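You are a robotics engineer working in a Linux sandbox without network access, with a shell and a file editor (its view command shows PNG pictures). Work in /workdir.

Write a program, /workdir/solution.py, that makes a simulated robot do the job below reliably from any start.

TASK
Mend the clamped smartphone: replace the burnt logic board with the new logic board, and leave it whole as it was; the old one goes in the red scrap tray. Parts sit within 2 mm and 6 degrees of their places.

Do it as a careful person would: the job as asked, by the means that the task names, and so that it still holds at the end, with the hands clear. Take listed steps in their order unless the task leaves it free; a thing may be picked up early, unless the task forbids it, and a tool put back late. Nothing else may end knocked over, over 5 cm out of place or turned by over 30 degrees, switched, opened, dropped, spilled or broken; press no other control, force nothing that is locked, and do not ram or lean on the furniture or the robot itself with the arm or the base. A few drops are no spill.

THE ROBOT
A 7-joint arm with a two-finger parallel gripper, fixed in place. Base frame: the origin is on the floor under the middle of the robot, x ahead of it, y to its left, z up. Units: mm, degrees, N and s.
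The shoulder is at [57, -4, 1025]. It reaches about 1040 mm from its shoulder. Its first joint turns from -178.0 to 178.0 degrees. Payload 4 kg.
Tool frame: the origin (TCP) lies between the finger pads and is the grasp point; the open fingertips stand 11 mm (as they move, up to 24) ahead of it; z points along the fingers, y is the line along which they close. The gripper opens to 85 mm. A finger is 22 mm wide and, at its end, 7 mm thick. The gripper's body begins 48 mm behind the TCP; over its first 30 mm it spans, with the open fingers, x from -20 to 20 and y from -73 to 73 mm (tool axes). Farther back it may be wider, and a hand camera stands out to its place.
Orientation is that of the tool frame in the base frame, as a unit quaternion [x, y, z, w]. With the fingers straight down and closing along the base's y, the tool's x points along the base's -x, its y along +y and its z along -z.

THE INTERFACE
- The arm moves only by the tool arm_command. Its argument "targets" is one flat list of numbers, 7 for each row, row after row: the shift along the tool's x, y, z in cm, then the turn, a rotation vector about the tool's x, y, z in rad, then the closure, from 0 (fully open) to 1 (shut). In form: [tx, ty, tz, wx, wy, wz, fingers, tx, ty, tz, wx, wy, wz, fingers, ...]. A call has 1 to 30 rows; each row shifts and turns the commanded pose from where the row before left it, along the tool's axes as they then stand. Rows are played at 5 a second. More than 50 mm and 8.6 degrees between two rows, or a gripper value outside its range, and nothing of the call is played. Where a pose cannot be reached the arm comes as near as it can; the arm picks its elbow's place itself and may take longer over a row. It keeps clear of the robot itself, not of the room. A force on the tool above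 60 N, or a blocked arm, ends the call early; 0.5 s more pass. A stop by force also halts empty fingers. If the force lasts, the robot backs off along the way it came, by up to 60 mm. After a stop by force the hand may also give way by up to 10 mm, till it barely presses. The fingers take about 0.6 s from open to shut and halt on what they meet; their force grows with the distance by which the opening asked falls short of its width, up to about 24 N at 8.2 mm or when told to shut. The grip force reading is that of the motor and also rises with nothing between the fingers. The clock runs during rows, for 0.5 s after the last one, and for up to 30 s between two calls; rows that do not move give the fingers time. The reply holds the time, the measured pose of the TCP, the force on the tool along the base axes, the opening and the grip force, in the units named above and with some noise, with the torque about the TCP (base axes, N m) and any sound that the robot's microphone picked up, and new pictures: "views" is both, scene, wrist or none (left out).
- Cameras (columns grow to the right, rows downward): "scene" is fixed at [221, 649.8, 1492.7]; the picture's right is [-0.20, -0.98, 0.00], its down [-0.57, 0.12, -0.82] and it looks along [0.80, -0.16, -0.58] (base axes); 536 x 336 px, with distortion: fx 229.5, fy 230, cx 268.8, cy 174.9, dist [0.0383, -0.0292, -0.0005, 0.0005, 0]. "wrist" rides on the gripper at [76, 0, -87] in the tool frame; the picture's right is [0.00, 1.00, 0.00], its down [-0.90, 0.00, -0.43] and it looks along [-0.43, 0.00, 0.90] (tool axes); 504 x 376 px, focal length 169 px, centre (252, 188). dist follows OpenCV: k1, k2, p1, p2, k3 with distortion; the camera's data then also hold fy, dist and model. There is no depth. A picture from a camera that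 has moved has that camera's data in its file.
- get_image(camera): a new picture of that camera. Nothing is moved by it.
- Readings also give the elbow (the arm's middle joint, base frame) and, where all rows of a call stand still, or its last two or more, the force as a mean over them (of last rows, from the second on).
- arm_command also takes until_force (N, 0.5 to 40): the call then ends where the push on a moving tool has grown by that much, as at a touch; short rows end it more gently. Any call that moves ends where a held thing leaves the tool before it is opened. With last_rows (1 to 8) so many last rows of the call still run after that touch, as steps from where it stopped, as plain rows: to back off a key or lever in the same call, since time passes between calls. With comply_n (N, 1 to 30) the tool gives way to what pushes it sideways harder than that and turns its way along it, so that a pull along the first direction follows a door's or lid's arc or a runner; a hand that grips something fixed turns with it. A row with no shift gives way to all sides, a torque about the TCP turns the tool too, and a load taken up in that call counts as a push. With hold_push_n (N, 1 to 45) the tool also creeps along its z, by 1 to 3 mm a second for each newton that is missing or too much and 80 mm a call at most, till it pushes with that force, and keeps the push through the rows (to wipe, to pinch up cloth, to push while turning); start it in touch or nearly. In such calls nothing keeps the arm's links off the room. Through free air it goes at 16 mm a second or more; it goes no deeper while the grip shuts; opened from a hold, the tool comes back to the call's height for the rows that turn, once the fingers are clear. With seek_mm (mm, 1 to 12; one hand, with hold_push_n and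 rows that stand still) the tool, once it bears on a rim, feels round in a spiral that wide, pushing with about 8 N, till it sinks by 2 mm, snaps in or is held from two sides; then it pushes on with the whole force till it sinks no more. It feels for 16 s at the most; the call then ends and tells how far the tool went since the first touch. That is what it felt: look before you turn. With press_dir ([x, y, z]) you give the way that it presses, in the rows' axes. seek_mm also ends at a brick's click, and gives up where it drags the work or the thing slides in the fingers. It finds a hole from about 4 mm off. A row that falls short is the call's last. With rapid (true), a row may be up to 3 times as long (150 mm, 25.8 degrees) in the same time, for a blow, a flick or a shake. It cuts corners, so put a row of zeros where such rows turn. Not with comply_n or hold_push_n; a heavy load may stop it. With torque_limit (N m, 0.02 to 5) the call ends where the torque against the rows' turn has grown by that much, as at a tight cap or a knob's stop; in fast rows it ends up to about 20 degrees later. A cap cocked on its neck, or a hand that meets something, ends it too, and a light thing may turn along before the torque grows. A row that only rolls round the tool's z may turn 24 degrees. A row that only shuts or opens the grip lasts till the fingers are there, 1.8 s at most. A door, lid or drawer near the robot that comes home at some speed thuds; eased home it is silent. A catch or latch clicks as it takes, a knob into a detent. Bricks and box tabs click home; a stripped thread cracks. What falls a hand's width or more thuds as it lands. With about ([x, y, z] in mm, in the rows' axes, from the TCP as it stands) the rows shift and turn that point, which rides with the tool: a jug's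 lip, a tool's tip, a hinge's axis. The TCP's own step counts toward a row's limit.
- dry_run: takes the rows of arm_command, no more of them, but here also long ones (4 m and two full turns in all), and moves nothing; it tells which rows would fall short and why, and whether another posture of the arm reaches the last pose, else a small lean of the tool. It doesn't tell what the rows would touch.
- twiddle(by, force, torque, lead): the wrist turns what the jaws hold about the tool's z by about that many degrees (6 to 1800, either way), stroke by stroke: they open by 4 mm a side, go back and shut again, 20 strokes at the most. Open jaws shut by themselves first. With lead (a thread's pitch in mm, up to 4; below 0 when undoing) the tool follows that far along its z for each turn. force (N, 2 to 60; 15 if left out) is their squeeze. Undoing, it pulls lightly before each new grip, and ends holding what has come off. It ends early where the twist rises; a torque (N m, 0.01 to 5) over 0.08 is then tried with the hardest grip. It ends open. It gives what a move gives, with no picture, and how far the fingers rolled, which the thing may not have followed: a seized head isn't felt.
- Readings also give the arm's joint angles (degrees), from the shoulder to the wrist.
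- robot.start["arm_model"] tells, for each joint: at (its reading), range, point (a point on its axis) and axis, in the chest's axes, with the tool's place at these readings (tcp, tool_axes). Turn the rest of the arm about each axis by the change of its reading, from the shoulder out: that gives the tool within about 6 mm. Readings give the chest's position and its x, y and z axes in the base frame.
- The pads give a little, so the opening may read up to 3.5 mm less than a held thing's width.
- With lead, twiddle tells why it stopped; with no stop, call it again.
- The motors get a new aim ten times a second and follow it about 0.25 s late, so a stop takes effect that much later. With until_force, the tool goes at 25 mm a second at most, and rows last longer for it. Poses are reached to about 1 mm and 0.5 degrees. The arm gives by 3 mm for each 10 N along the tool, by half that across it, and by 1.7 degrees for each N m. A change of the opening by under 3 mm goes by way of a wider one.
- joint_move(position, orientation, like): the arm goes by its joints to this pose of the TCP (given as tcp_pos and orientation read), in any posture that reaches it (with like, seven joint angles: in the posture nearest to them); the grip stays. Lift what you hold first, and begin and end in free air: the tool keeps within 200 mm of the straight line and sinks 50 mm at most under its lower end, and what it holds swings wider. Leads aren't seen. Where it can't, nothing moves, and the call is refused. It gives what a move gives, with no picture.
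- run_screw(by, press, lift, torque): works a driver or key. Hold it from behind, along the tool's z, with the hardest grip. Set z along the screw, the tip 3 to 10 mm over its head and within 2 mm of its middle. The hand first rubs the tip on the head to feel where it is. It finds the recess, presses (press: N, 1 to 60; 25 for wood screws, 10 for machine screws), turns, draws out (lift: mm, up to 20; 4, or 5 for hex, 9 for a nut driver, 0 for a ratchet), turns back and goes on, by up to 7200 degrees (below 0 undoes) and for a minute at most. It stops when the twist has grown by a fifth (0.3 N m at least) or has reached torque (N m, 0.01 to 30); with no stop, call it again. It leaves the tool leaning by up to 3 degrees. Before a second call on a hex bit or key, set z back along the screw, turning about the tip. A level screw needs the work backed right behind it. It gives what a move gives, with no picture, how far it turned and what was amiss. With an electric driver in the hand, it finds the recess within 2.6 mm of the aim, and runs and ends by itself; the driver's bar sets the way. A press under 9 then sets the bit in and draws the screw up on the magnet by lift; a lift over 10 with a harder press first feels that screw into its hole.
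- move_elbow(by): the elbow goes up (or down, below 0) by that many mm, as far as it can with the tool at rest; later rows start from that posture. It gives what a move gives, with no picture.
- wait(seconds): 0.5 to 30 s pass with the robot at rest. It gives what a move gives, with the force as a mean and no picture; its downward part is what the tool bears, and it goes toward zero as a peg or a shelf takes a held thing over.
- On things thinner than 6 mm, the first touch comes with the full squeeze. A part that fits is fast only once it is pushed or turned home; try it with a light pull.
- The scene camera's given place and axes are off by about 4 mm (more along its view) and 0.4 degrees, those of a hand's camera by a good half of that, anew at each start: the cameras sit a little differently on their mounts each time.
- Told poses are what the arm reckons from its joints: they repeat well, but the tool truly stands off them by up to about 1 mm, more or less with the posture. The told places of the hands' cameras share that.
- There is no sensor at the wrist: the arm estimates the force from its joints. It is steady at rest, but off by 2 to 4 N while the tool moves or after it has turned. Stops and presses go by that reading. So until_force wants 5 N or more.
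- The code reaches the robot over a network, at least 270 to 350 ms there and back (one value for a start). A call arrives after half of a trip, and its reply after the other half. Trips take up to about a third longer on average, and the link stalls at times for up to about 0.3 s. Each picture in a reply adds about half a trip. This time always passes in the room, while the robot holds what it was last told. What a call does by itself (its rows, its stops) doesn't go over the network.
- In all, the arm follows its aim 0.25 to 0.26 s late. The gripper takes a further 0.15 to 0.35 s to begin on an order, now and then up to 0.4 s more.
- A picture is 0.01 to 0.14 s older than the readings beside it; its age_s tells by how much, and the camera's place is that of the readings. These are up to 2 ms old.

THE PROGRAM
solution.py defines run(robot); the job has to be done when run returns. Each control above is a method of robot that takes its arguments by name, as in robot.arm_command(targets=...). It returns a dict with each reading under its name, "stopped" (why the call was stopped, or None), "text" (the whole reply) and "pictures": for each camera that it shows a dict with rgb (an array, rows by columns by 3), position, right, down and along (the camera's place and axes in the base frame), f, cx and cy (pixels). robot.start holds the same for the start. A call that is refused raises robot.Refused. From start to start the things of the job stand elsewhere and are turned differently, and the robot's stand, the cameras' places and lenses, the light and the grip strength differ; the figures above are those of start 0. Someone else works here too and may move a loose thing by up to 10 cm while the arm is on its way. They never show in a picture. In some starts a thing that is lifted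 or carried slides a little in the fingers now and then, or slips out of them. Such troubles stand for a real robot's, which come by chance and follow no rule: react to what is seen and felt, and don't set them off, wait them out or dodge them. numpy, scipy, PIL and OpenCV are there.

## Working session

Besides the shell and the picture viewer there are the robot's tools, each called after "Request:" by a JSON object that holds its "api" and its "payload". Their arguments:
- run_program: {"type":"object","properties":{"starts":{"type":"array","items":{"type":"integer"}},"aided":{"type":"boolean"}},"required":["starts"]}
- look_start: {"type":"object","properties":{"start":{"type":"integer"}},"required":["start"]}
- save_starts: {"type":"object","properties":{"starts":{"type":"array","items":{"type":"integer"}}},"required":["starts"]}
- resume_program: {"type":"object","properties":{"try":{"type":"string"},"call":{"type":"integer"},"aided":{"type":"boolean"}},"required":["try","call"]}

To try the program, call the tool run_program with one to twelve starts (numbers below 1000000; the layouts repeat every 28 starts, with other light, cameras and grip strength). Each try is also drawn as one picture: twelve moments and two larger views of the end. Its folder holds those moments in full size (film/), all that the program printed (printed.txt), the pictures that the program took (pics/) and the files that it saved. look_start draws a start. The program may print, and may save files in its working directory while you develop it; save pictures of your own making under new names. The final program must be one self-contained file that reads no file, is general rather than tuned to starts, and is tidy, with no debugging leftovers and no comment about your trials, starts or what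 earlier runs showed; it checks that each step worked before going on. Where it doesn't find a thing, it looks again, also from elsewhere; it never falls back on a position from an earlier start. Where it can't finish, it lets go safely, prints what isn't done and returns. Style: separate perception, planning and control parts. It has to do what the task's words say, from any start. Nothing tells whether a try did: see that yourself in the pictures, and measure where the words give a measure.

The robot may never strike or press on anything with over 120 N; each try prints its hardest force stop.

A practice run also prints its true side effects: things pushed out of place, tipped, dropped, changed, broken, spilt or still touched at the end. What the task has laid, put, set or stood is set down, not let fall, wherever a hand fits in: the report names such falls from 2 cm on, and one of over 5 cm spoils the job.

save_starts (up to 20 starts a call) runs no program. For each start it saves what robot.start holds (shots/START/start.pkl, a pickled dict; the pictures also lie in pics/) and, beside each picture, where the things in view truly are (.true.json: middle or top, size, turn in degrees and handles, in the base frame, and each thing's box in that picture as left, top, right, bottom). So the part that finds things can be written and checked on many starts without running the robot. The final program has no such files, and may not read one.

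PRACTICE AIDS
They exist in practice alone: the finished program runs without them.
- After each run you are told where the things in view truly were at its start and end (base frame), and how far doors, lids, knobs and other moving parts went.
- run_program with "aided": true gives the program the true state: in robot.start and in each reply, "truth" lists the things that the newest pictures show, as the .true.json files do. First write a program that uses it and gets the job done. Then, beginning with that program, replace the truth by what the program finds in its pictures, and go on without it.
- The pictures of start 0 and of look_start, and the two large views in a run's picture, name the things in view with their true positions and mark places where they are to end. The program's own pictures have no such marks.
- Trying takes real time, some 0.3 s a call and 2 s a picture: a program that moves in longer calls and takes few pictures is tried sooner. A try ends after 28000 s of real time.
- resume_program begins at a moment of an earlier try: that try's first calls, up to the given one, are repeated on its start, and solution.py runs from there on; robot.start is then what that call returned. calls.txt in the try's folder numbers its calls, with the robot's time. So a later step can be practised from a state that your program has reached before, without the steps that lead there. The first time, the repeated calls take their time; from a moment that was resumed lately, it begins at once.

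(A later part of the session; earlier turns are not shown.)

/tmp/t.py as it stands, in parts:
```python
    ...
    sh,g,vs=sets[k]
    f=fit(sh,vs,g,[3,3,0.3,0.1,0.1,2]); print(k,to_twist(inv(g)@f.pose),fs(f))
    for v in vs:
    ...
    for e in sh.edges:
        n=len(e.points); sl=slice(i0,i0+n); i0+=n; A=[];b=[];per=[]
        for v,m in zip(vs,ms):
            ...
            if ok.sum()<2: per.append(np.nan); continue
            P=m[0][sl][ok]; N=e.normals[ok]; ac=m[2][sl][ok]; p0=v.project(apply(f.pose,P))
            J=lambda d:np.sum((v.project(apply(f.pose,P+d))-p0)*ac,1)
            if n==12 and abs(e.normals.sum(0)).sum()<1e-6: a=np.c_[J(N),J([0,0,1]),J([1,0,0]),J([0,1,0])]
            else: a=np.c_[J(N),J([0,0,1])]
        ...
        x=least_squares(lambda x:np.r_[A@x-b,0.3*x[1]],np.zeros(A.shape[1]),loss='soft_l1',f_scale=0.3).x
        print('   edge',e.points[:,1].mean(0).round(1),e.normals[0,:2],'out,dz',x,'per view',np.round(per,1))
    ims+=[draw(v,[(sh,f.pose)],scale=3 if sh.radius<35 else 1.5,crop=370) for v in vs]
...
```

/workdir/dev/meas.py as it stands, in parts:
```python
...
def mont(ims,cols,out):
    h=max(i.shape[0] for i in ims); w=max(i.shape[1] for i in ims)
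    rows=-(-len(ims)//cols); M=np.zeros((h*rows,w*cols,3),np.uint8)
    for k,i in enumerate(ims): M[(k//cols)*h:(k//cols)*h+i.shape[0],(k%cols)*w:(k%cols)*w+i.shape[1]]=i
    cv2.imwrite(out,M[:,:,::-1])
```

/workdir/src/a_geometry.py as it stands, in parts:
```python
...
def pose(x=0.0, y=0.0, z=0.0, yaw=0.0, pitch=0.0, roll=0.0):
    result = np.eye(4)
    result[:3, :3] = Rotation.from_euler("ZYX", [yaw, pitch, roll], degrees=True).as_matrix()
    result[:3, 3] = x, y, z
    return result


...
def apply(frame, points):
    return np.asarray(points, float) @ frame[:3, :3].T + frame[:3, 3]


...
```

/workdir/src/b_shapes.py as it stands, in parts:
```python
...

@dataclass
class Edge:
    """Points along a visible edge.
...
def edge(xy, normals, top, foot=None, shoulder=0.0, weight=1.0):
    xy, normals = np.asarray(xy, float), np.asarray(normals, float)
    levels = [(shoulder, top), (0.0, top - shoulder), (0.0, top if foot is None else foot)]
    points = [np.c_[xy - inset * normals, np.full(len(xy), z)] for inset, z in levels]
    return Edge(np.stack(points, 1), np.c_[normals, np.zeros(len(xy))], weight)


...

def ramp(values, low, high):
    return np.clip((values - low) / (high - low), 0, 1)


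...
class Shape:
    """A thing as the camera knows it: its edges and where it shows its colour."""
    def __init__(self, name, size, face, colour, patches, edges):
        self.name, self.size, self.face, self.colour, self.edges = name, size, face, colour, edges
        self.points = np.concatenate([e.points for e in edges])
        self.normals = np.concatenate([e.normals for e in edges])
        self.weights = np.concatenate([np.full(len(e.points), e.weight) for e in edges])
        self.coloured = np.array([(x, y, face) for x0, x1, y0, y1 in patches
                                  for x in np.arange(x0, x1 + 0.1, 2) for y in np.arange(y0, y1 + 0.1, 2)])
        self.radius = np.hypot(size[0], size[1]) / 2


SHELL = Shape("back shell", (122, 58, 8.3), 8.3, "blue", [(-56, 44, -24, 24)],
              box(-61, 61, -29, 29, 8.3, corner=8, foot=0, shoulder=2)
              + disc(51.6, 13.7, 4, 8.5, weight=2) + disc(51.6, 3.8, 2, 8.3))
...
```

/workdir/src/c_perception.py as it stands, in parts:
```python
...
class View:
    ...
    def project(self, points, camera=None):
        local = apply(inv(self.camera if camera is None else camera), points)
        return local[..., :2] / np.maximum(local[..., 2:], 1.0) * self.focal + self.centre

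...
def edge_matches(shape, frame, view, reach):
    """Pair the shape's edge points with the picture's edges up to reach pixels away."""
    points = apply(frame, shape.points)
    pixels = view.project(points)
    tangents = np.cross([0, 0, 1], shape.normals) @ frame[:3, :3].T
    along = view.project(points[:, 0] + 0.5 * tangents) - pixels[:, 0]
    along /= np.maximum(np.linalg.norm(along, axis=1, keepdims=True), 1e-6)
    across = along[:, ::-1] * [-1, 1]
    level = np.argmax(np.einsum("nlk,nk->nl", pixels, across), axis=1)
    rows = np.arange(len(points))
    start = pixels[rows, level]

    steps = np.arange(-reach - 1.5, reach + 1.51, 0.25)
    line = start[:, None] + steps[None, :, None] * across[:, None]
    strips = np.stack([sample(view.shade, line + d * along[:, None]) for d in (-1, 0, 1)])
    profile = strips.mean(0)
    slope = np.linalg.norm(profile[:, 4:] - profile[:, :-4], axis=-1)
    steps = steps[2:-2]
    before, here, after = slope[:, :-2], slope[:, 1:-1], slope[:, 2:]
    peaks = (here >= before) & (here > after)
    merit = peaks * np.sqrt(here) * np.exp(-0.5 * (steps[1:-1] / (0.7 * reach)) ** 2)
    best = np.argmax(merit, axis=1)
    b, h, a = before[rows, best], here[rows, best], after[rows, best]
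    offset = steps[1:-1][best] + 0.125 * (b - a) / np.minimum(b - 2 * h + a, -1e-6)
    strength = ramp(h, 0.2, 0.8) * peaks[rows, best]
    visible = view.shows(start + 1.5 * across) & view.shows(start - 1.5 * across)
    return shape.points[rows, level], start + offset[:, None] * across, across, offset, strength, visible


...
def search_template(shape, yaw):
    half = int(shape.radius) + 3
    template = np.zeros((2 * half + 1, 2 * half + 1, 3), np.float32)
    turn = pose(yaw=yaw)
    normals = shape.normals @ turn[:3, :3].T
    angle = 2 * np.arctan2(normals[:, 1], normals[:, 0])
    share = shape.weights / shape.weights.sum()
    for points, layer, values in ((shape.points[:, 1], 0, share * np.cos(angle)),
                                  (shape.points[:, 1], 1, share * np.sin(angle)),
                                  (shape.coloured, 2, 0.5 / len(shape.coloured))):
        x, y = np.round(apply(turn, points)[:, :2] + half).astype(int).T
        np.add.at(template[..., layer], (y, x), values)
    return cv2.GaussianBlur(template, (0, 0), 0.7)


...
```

View /tmp/m1.png

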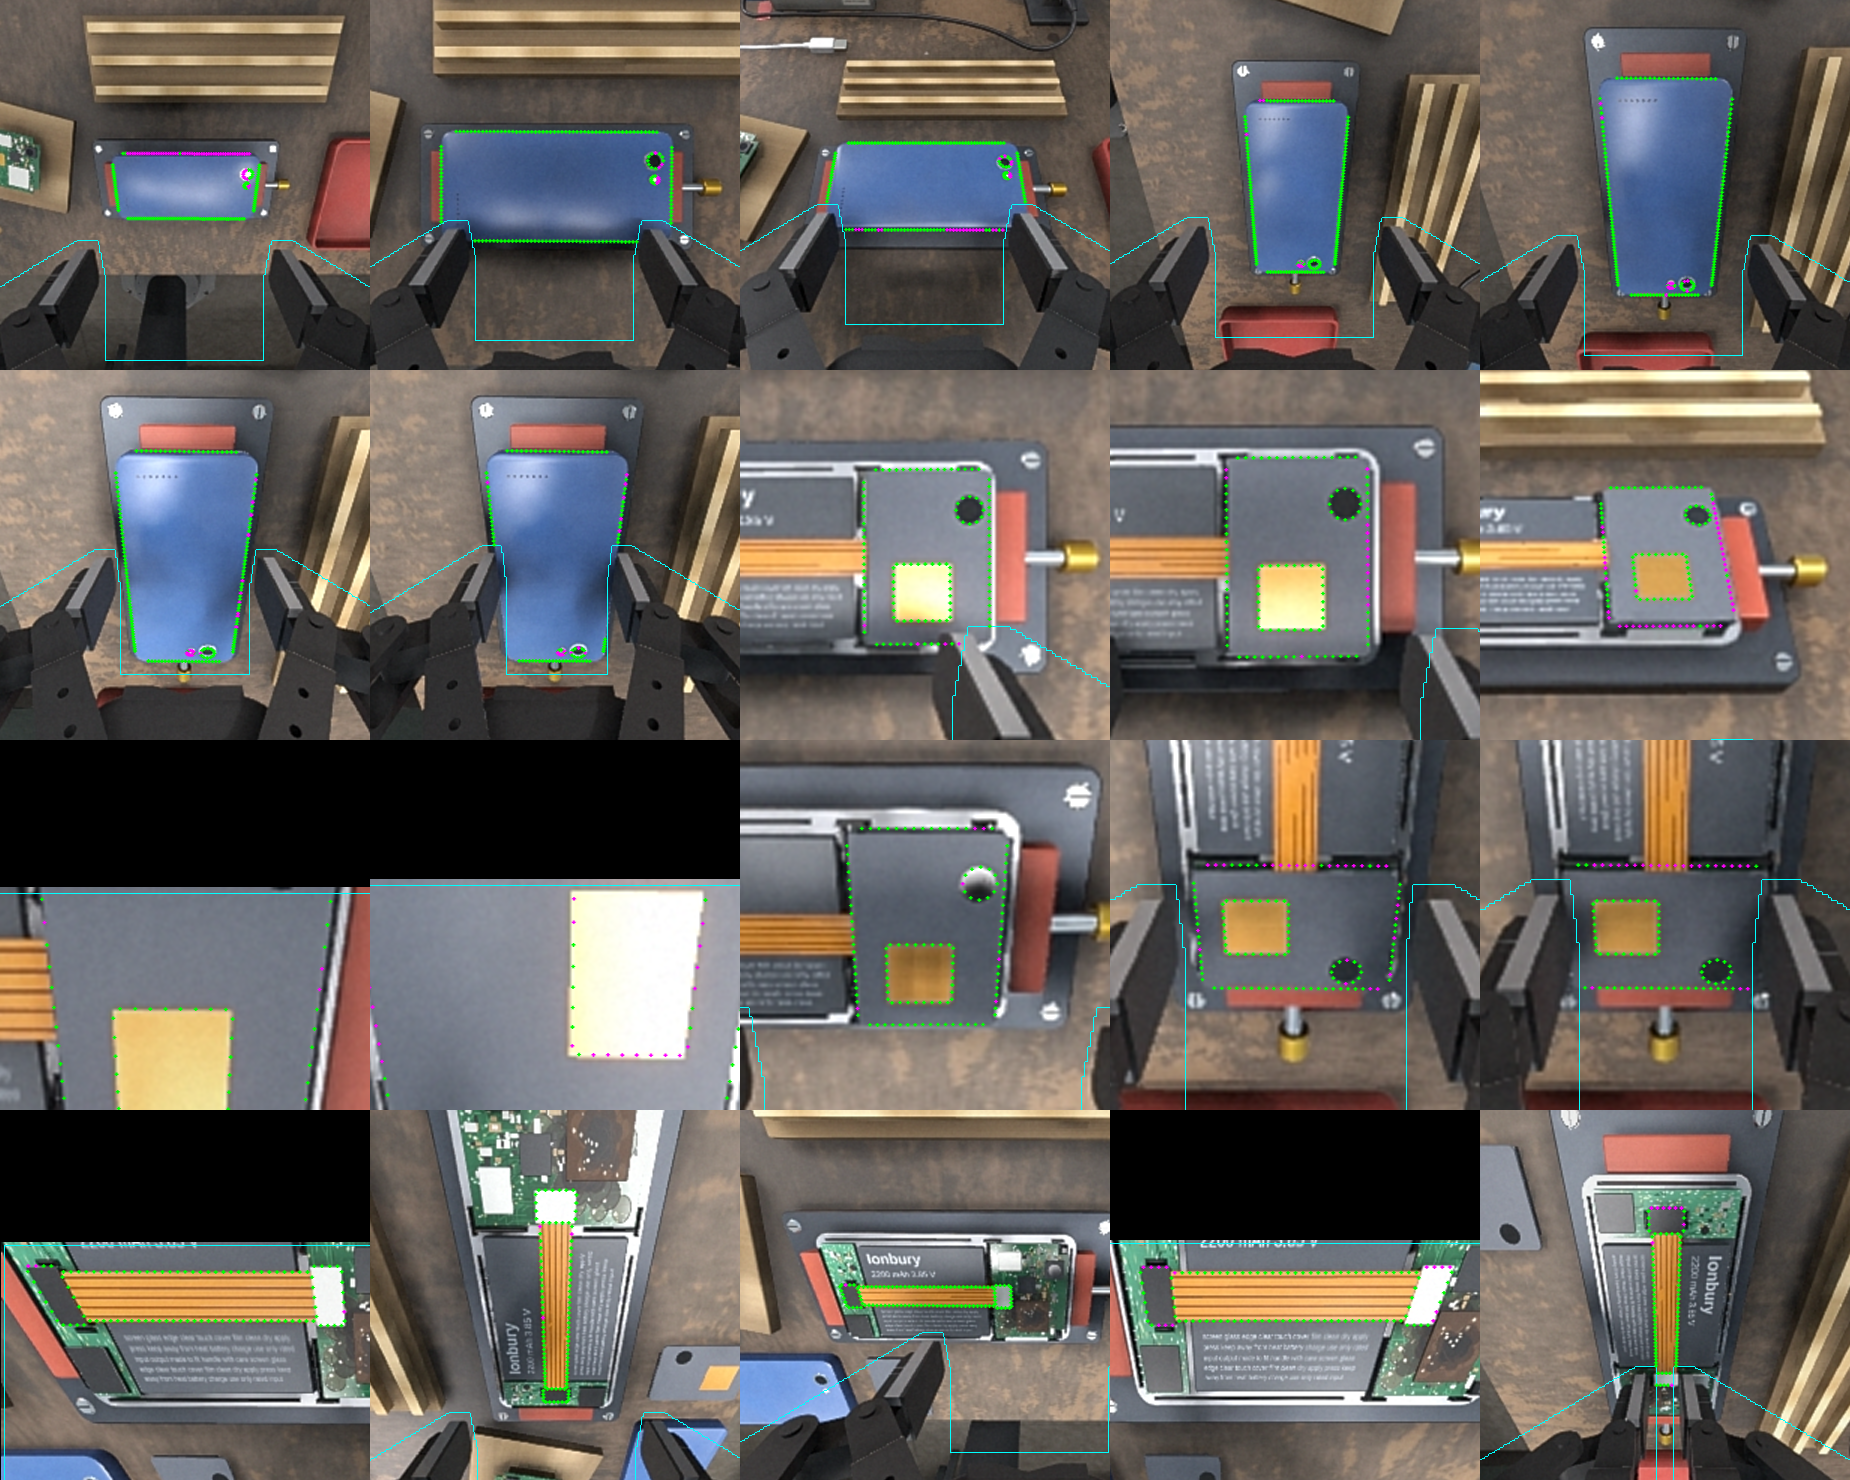

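```bash
cd /workdir; python - <<'EOF'
s=open('src/b_shapes.py').read()
a=s.index('@dataclass\nclass Edge'); b=s.index('def ramp')
s=s[:a]+'''def edge(xy, normals, z, weight):
    """Points along an edge, as rows of x, y, z, the level normal and a weight."""
    count = len(xy)
    return np.c_[xy, np.full(count, z), np.broadcast_to(normals, (count, 2)), np.full(count, weight)]


def box(x0, x1, y0, y1, z, corner=1.0, sides="WESN", weight=1.0):
    """The straight sides of a rectangle: W and E end it in x, S and N in y."""
    def along(a, b):
        return np.linspace(a + corner, b - corner, max(3, int((b - a - 2 * corner) / 2) + 1))
    lines = {"W": ([(x0, y) for y in along(y0, y1)], (-1, 0)), "E": ([(x1, y) for y in along(y0, y1)], (1, 0)),
             "S": ([(x, y0) for x in along(x0, x1)], (0, -1)), "N": ([(x, y1) for x in along(x0, x1)], (0, 1))}
    return [edge(*lines[side], z, weight) for side in sides]


def disc(x, y, radius, z, weight=1.0):
    angles = np.linspace(0, 2 * np.pi, 12, endpoint=False)
    normals = np.c_[np.cos(angles), np.sin(angles)]
    return [edge([x, y] + radius * normals, normals, z, weight)]


'''+s[b:]
a=s.index('        self.points = np.concatenate'); b=s.index('        self.coloured')
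s=s[:a]+'''        table = np.concatenate(edges)
        self.points, self.weights = table[:, :3], table[:, 5]
        self.normals = np.c_[table[:, 3:5], np.zeros(len(table))]
'''+s[b:]
s=s.replace(', foot=0, shoulder=2','').replace(', foot=0','').replace('box(-61, 61, -29, 29, 8.3,','box(-61, 61, -29, 29, 7.5,')
open('src/b_shapes.py','w').write(s)
s=open('src/c_perception.py').read()
a=s.index('    points = apply(frame, shape.points)\n    pixels'); b=s.index('    steps = np.arange(-reach')
s=s[:a]+'''    start = view.project(apply(frame, shape.points))
    along = view.project(apply(frame, shape.points + 0.5 * np.cross([0, 0, 1], shape.normals))) - start
    along /= np.maximum(np.linalg.norm(along, axis=1, keepdims=True), 1e-6)
    across = along[:, ::-1] * [-1, 1]
    rows = np.arange(len(start))

'''+s[b:]
s=s.replace('return shape.points[rows, level], start','return shape.points, start').replace('shape.points[:, 1], ','shape.points, ')
open('src/c_perception.py','w').write(s)
s=open('/tmp/t.py').read()
s=s.replace('n=len(e.points)','n=len(e)').replace('N=e.normals[ok]','N=sh.normals[sl][ok]').replace('abs(e.normals.sum(0)).sum()','abs(e[:,3:5].sum(0)).sum()').replace('e.points[:,1].mean(0).round(1),e.normals[0,:2]','e[:,:3].mean(0).round(1),e[0,3:5]').replace('[3,3,0.3,0.1,0.1,2]','[3,3,0.001,0.001,0.001,2]')
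open('dev/edges.py','w').write(s)
EOF
python dev/edges.py shell guard | grep -v start0; python dev/edges.py clamp burnt new tray block
```

```text
shell [ 0.37 -0.12  0.   -0.   -0.   -0.05] [552.   437.26 779.8   -0.    -0.   -45.05] e0.88 c0.98 s1.00
   edge [-61.    0.    7.5] [-1.  0.] out,dz [0.09 0.35] per view [ 0.7  0.2 -0.1 -0.2  0.7 -0.1  0. ]
   edge [61.   0.   7.5] [1. 0.] out,dz [-0.51  1.22] per view [-0.4 -0.1  0.4  0.9  0.5  1.7  1.1]
   edge [  0.  -29.    7.5] [ 0. -1.] out,dz [-0.07  1.09] per view [ 1.   0.2 -0.3  0.3  0.3 -0.  -0.1]
   edge [ 0.  29.   7.5] [0. 1.] out,dz [-0.35  1.73] per view [-0.9  0.2  0.2 -0.2 -0.2  0.6  0.5]
   edge [51.6 13.7  8.5] [1. 0.] out,dz [-0.59  0.28 -0.75 -0.08] per view [ 1.1 -0.4 -0.7 -1.1 -0.1 -0.9 -0.8]
   edge [51.6  3.8  8.3] [1. 0.] out,dz [-0.34  0.58 -1.08  0.16] per view [-0.5 -0.4 -0.2 -0.3 -0.2 -0.  -0.6]
guard [-0.02  0.03  0.   -0.   -0.    0.21] [579.41 410.07 782.2   -0.    -0.   -44.79] e0.88 c1.00 s1.00
   edge [-18.  -0.   4.] [-1.  0.] out,dz [ 0.25 -0.72] per view [ 0.8 -0.5 -0.1  0.1  0.4  0.   0.8  0.6]
   edge [18. -0.  4.] [1. 0.] out,dz [ 0.67 -0.45] per view [0.7 1.4 1.1 0.3 nan 0.3 0.4 0. ]
   edge [  0.  -25.4   4. ] [ 0. -1.] out,dz [ 0.43 -0.57] per view [ 0.2 -0.2  1.1  0.5 -0.1  0.4  0.4  nan]
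   edge [ 0.  25.4  4. ] [0. 1.] out,dz [0.04 0.25] per view [ 0.3 -0.  -0.1  nan  0.5 -0.4 -0.2  nan]
   edge [-10.  -10.4   4. ] [-1.  0.] out,dz [0.11 0.14] per view [-0.  -0.2 -0.6  0.1  0.4  0.   0.2 -0. ]
   edge [  6.5 -10.4   4. ] [1. 0.] out,dz [0.09 0.13] per view [ 0.8  0.6  0.3 -0.2  nan  0.1 -0.   0.3]
   edge [ -1.7 -18.6   4. ] [ 0. -1.] out,dz [-0.12  0.05] per view [ 0.  -0.3 -0.2 -0.  -0.4 -0.   0.1  0.1]
   edge [-1.7 -2.1  4. ] [0. 1.] out,dz [-0.03  0.15] per view [ 0.   0.   0.2 -0.1  0.4 -0.1 -0.4 -0.3]
   edge [12.3 13.5  4. ] [1. 0.] out,dz [ 0.   -0.31 -0.08 -0.1 ] per view [-0.   0.1 -0.1  nan  nan  0.1 -0.1  0. ]
clamp [-0.19 -0.04 -0.    0.   -0.   -0.  ] [551.66 437.71 760.2   -0.    -0.   -45.  ] e0.72 c0.67 s1.00
     005_start0/p0 [-0.01 -0.56 -0.41] e0.86 c0.58 s1.00
     005_start0/p1 [ 0.66 -0.03  0.15] e0.79 c0.67 s0.91
     005_start0/p2 [ 0.72  0.53 -0.23] e0.71 c0.65 s0.77
     005_start0/p3 [-0.58 -0.55 -0.01] e0.83 c0.50 s1.00
     005_start0/p4 [-0.44 -0.44 -0.11] e0.65 c0.50 s1.00
     006_start0/i0 [-0.01  0.12  0.02] e0.87 c1.00 s0.91
     012_start0/d4 [ 0.43  0.15 -0.03] e0.91 c1.00 s0.89
     006_start0/g0 [-0.33  0.18 -0.18] e0.63 c0.46 s0.94
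   edge [-70.  -0.  21.] [-1.  0.] out,dz [ 0.54 -2.14] per view [ 0.2 -0.8 -0.9  0.6  0.5 -0.1 -0.4  0.6]
   edge [-65.5 -19.5  21. ] [ 0. -1.] out,dz [ 0.14 -0.39] per view [-0.1  0.4  nan  0.1  0.3  0.1 -0.2 -0.1]
   edge [-65.5  19.5  21. ] [0. 1.] out,dz [ 0.09 -1.6 ] per view [ 0.4 -0.3 -1.2 -0.5 -0.3  0.4  0.   0.1]
   edge [70. -0. 21.] [1. 0.] out,dz [ 0.55 -0.97] per view [ 0.2  0.   0.6 -1.7 -1.8 -0.   0.5  1.7]
   edge [ 65.5 -19.5  21. ] [ 0. -1.] out,dz [-0.04  0.04] per view [-0.  -0.   nan  nan  0.5 -0.2  0.   nan]
   edge [65.5 19.5 21. ] [0. 1.] out,dz [ 0.15 -1.55] per view [ 0.5  0.1 -0.9 -0.6 -0.5  0.1 -0.   0.4]
   edge [-82.   0.  10.] [-1.  0.] out,dz [-0.07 -1.89] per view [-1.2 -1.1 -1.7 -0.8  0.  -1.1 -0.8 -0. ]
   edge [82.  0. 10.] [1. 0.] out,dz [-0.91  1.14] per view [-0.7 -0.3  0.5  0.4 -0.1 -0.3 -0.4  3.2]
   edge [  0. -38.  10.] [ 0. -1.] out,dz [-0.39  0.8 ] per view [ 0.7  0.1 -0.5 -0.4 -0.4 -0.2 -0.1 -0.2]
   edge [ 0. 38. 10.] [0. 1.] out,dz [-0.64  2.19] per view [-1.   0.   1.7 -0.6 -0.6 -0.1  0.1 -0.1]
burnt [ 0.    0.1   0.   -0.   -0.   -0.69] [579.47 410.1  779.7   -0.    -0.   -45.69] e0.71 c0.59 s1.00
     012_start0/c0 [-0.18 -0.22  0.13] e0.70 c0.58 s0.62
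     012_start0/c1 [-0.16  0.35 -0.52] e0.74 c0.36 s0.74
     012_start0/c2 [ 0.19 -0.24  0.23] e0.84 c0.68 s1.00
     012_start0/c4 [0.7  0.13 0.54] e0.68 c0.63 s0.64
     012_start0/b0 [-0.03 -0.32 -0.21] e0.86 c0.63 s0.82
   edge [-18.   -0.    2.2] [-1.  0.] out,dz [0.34 0.22] per view [0.5 0.3 0.4 0.1 0.5]
   edge [ -2.  -25.4   2.2] [ 0. -1.] out,dz [0.12 0.44] per view [ 0.3  0.5  0.2 -0.   1. ]
   edge [-2.  25.4  2.2] [0. 1.] out,dz [0.18 1.26] per view [ nan  0.6 -0.1  nan  nan]
   edge [18.  -0.   2.2] [1. 0.] out,dz [0.48 0.29] per view [0.6 nan 0.5 1.3 0.4]
   edge [ -7.2 -12.    3.8] [-1.  0.] out,dz [-0.27 -0.43] per view [-0.3 -0.2 -0.4  0.1 -0. ]
   edge [ 10.1 -12.    3.8] [1. 0.] out,dz [0.05 0.5 ] per view [-0.   nan  0.4  0.5 -0.2]
   edge [  1.5 -21.    3.8] [ 0. -1.] out,dz [-0.15  0.84] per view [ 0.1 -0.1  0.4 -0.1  0.6]
   edge [ 1.5 -3.   3.8] [0. 1.] out,dz [ 0.06 -0.03] per view [-0.   0.1 -0.1  0.1  0.4]
   edge [-15.4  17.5   3.6] [-1.  0.] out,dz [-0.1  -0.47] per view [ nan -0.1 -0.4  nan  0.1]
   edge [-4.1 17.5  3.6] [1. 0.] out,dz [0.05 0.28] per view [nan 0.  0.2 nan 0.3]
   edge [-9.8 13.   3.6] [ 0. -1.] out,dz [-0.07  0.93] per view [ nan -0.4  0.2  nan  0.2]
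   edge [-9.8 22.   3.6] [0. 1.] out,dz [-0.16  1.99] per view [ nan  0.4 -0.6  nan -0. ]
   edge [-5.7  5.5  3.2] [-1.  0.] out,dz [0.43 0.41] per view [ 0.5  0.4  0.3  0.2 -0. ]
   edge [2.8 5.5 3.2] [1. 0.] out,dz [0.17 0.79] per view [0.1 0.2 0.5 0.9 0.5]
   edge [-1.5  1.   3.2] [ 0. -1.] out,dz [0.08 0.95] per view [-0.1 -0.1  0.5  0.   0.5]
   edge [-1.5 10.   3.2] [0. 1.] out,dz [-0.01  0.5 ] per view [ nan -0.  -0.2  0.2 -0.3]
   edge [ 7.3 13.5  5. ] [-1.  0.] out,dz [ 0.15 -0.91] per view [nan nan 0.2 nan 1.1]
   edge [16.3 13.5  5. ] [1. 0.] out,dz [ 0.07 -0.71] per view [ nan  nan -0.   nan -0.6]
   edge [11.8  9.   5. ] [ 0. -1.] out,dz [0.08 0.98] per view [-0.   nan  0.4 -0.1  0.3]
   edge [11.8 18.   5. ] [0. 1.] out,dz [ 0.46 -0.57] per view [nan nan 0.6 nan 0.2]
   edge [-16.7   0.    2.3] [-1.  0.] out,dz [0.06 0.81] per view [ 0.3  0.1  0.3 -0.6  0.1]
   edge [-10.4   0.    2.3] [1. 0.] out,dz [-0.06  1.3 ] per view [-0.3 -0.1 -0.1  0.8  0.4]
   edge [-13.6  -5.    2.3] [ 0. -1.] out,dz [0.19 1.28] per view [ 0.3  0.1  0.8 -0.2  0.7]
   edge [-13.6   5.    2.3] [0. 1.] out,dz [0.16 0.98] per view [ 0.1  0.5 -0.2  0.4 -0.2]
new [ 0.75  0.03 -0.   -0.    0.    0.04] [463.4  554.36 776.2   -0.     0.   -59.96] e0.86 c0.79 s1.00
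     008_start0/d6 [ 0.02  0.01 -0.25] e0.88 c0.91 s0.68
     008_start0/d7 [-0.18  0.03 -0.3 ] e0.94 c0.60 s1.00
     008_start0/d8 [-0.42  1.18  0.06] e0.92 c0.85 s1.00
     005_start0/p0 [-0.11 -0.48 -0.27] e0.92 c0.84 s1.00
     005_start0/p1 [0.29 0.05 0.08] e0.93 c0.86 s1.00
     005_start0/p2 [ 0.84 -0.21 -0.08] e0.97 c0.70 s1.00
   edge [-18.   -0.    2.2] [-1.  0.] out,dz [ 0.34 -0.5 ] per view [ 0.1  0.3  0.4 -0.   0.2 -0.8]
   edge [ -2.  -25.4   2.2] [ 0. -1.] out,dz [-0.04  0.64] per view [ 0.   0.1 -0.7  0.6  0.1  0.4]
   edge [-2.  25.4  2.2] [0. 1.] out,dz [ 0.08 -0.19] per view [ nan  0.2 -0.3 -0.4  0.1 -0. ]
   edge [18.  -0.   2.2] [1. 0.] out,dz [ 0.16 -0.57] per view [ 0.2  0.1 -0.  -0.3  0.6  1.2]
   edge [ -7.2 -12.    3.8] [-1.  0.] out,dz [-0.01 -0.43] per view [-0.1 -0.2  0.5 -0.3 -0.4 -0.8]
   edge [ 10.1 -12.    3.8] [1. 0.] out,dz [-0.19 -0.7 ] per view [-0.1 -0.3 -0.2 -0.3  0.4  0.9]
   edge [  1.5 -21.    3.8] [ 0. -1.] out,dz [-0.05  0.89] per view [ 0.   0.  -0.7  0.7  0.1  0.3]
   edge [ 1.5 -3.   3.8] [0. 1.] out,dz [0.02 0.73] per view [-0.  -0.1  1.3 -0.2  0.2 -0. ]
   edge [-15.4  17.5   3.6] [-1.  0.] out,dz [ 0.17 -0.43] per view [ nan -0.1  0.6  0.  -0.3 -0.5]
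   edge [-4.1 17.5  3.6] [1. 0.] out,dz [-0.13 -0.53] per view [ nan -0.1 -0.3  0.3  0.4  0.8]
   edge [-9.8 13.   3.6] [ 0. -1.] out,dz [-0.04  1.4 ] per view [ nan -0.  -1.3  0.6 -0.   0.3]
   edge [-9.8 22.   3.6] [0. 1.] out,dz [0.2  1.54] per view [nan 0.2 1.9 0.  0.2 0.2]
   edge [-5.7  5.5  3.2] [-1.  0.] out,dz [ 0.49 -0.65] per view [ 0.4  0.4  0.4  0.1 -0.  -0.9]
   edge [2.8 5.5 3.2] [1. 0.] out,dz [ 0.06 -0.08] per view [ 0.2 -0.  -0.1  0.2 -0.1  0.8]
   edge [-1.5  1.   3.2] [ 0. -1.] out,dz [-0.02  0.1 ] per view [-0.  -0.1 -0.4  0.3 -0.1  0.6]
   edge [-1.5 10.   3.2] [0. 1.] out,dz [-0.02  0.83] per view [ 0.1  0.   1.3  1.4 -0.2 -0.5]
   edge [ 7.3 13.5  5. ] [-1.  0.] out,dz [ 0.65 -0.94] per view [ 0.4  0.9  0.6  0.1 -0.  -1.2]
   edge [16.3 13.5  5. ] [1. 0.] out,dz [-0.39 -0.62] per view [-0.6 -0.5 -0.2  1.2 -0.   0.3]
   edge [11.8  9.   5. ] [ 0. -1.] out,dz [-0.13 -0.54] per view [-0.2 -0.   0.6 -0.6  0.3  1. ]
   edge [11.8 18.   5. ] [0. 1.] out,dz [0.4  0.71] per view [ nan  0.4  1.3  0.7  0.3 -0.4]
   edge [-16.7   0.    2.3] [-1.  0.] out,dz [ 0.43 -0.42] per view [ 0.3  0.3  0.6  0.3  0.  -0.3]
   edge [-10.4   0.    2.3] [1. 0.] out,dz [-0.27 -0.21] per view [-0.2 -0.2 -0.4 -0.5 -0.1  0.5]
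   edge [-13.6  -5.    2.3] [ 0. -1.] out,dz [0.19 1.05] per view [ 0.1  0.2 -1.   0.8  0.2  0.4]
   edge [-13.6   5.    2.3] [0. 1.] out,dz [0.15 0.94] per view [ 0.3  0.2  1.8 -0.2  0.2  0.2]
tray [ 1.43  0.01 -0.    0.    0.    0.13] [663.02 305.   760.2    0.     0.   -44.87] e0.91 c0.94 s1.00
     005_start0/p0 [-0.42 -0.29 -0.17] e0.83 c1.00 s1.00
     005_start0/p2 [-0.01  0.24 -0.04] e0.93 c1.00 s0.88
     006_start0/i0 [ 0.05  0.06 -0.21] e0.95 c0.99 s0.94
     012_start0/d4 [ 0.16 -0.02  0.12] e0.95 c0.79 s0.94
   edge [-45.   0.  18.] [-1.  0.] out,dz [2.49 3.17] per view [ 0.6  0.  -0.2 -0.2]
   edge [45.  0. 18.] [1. 0.] out,dz [-0.48  0.4 ] per view [-0.   0.1 -0.2  0.1]
   edge [  0. -55.  18.] [ 0. -1.] out,dz [-0.11 -0.62] per view [-2.7 -0.3 -0.1 -0.2]
   edge [ 0. 55. 18.] [0. 1.] out,dz [-0.17  0.42] per view [-0.3  0.2 -0.  -0.1]
block [-1.63 -1.6  -0.    0.    0.    0.1 ] [460.79 555.61 760.2    0.    -0.   -59.9 ] e0.24 c0.23 s1.00
     008_start0/d6 [ 0.05  0.08 -0.05] e0.40 c0.29 s0.60
     008_start0/d7 [-0.51  0.09  0.02] e0.50 c0.26 s1.00
     008_start0/d8 [ 1.43 -0.26 -0.02] e0.51 c0.25 s1.00
     005_start0/p0 [5.32 2.86 0.06] e0.53 c0.33 s1.00
     005_start0/p1 [ 0.63 -0.08  0.06] e0.24 c0.20 s1.00
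     005_start0/p2 [ 1.35  1.71 -0.06] e0.25 c0.21 s1.00
   edge [-40.   0.  16.] [-1.  0.] out,dz [-0.12 -1.35] per view [ nan -0.5  nan  nan -1.3 -1.9]
   edge [40.  0. 16.] [1. 0.] out,dz [ 2.16 -7.98] per view [ 0.  -0.5  1.4  nan  nan  nan]
   edge [  0. -45.  16.] [ 0. -1.] out,dz [-1.51 -5.47] per view [ nan -0.2  0.3  nan  nan -1.7]
   edge [ 0. 45. 16.] [0. 1.] out,dz [ 0.52 -2.46] per view [ nan  0.1  0.1  2.9 -0.1 -3.3]
```

View /tmp/m1.png

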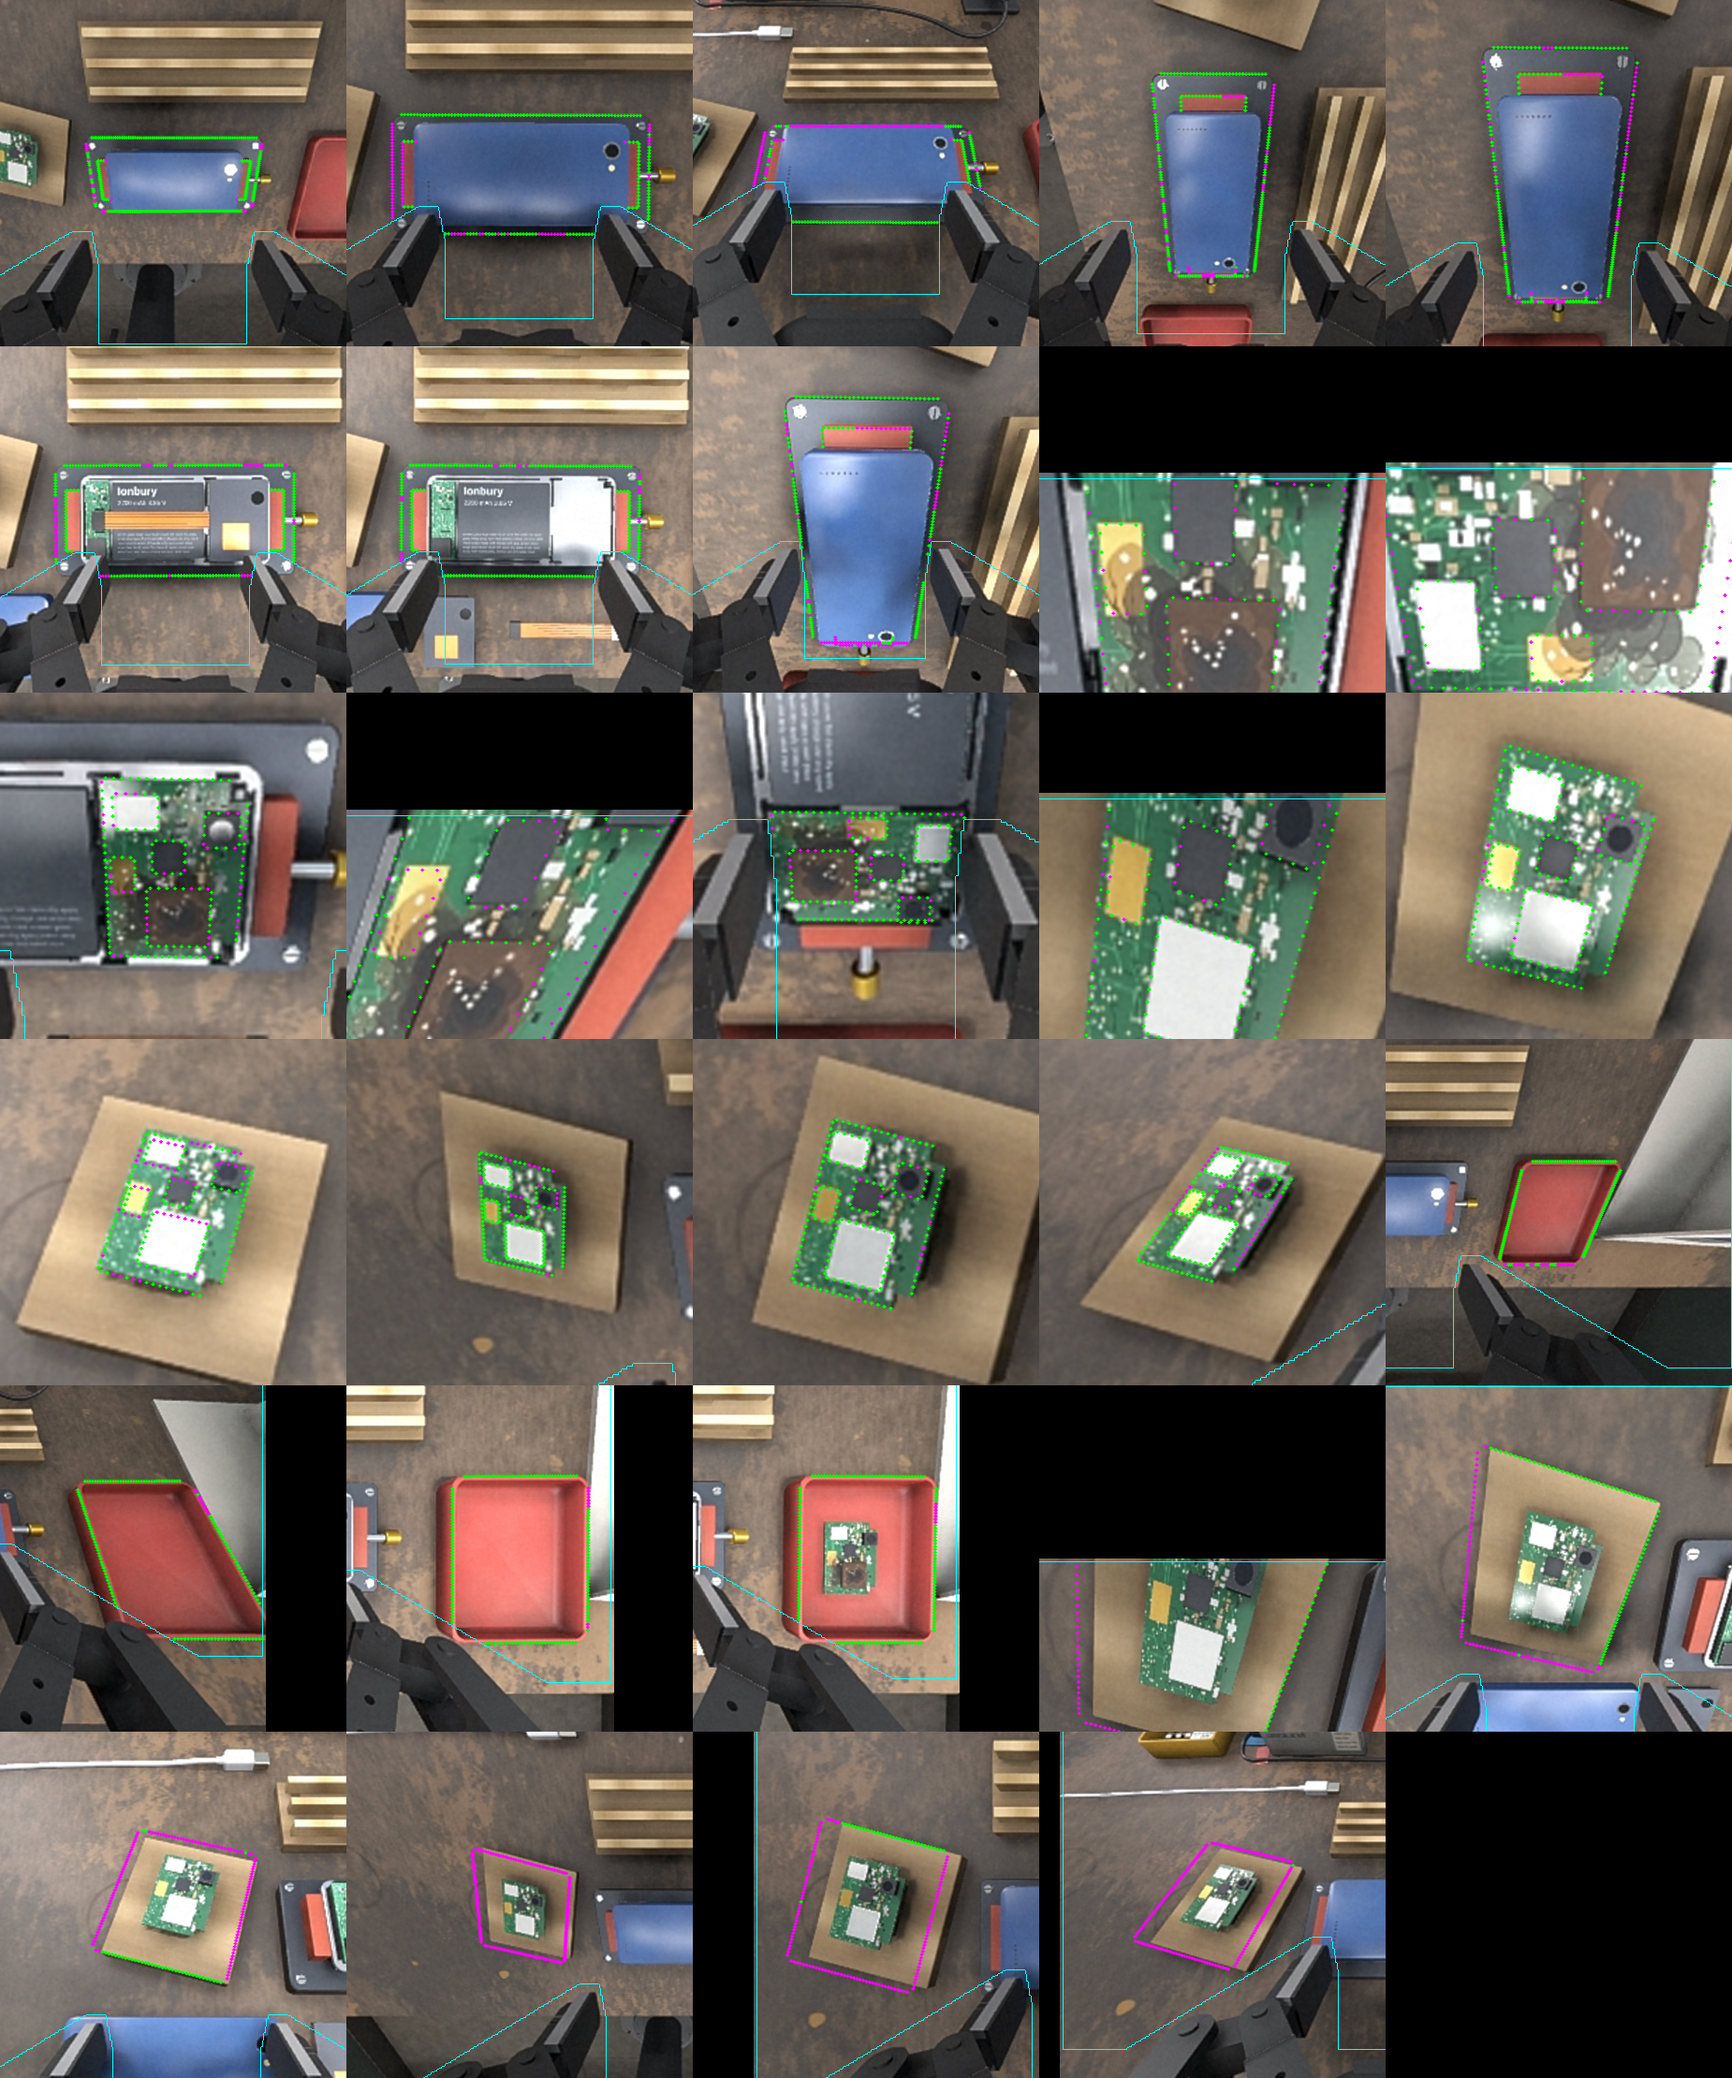

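```bash
cd /workdir; cat > /tmp/t.py <<'EOF'
exec(open('/workdir/dev/t.py').read())
ims=[]
for n in ['005_start0/p1','005_start0/p2','005_start0/p3','005_start0/p4','007_start0/b2','006_start0/i2','008_start0/d2','005_start0/p0']:
    v=lv(n,85,M0); c=v.project(np.array([463,555,770.])); 
    im=cv2.getRectSubPix(v.rgb,(130,130),(float(c[0]),float(c[1]))); ims.append(cv2.resize(im,None,fx=3.5,fy=3.5,interpolation=cv2.INTER_CUBIC))
mont(ims,4)
vs=[lv(n,85,M0) for n in [f'008_start0/d{i}' for i in (6,7,8)]+['005_start0/p0','005_start0/p1','005_start0/p2']]
for z in (2,4,6,8,10):
    B=Shape('b',(80,90,16),z,'wood',[(-38,-32,-42,42)],box(-40,40,-45,45,z,corner=3))
    print(z,fs(fit(B,vs,pose(463,555,760.2,-60),[3,3,0.5,.01,.01,2])))
EOF
python /tmp/t.py
```

```text
2 [463.35 554.44 765.29   0.     0.   -59.9 ] e0.90 c0.40 s1.00
4 [463.36 554.44 763.34   0.     0.   -59.9 ] e0.90 c0.40 s1.00
6 [463.37 554.43 761.38   0.     0.   -59.9 ] e0.91 c0.40 s1.00
8 [463.38 554.43 759.42   0.     0.   -59.91] e0.91 c0.40 s1.00
10 [463.39 554.43 757.46   0.     0.   -59.91] e0.91 c0.40 s1.00
```

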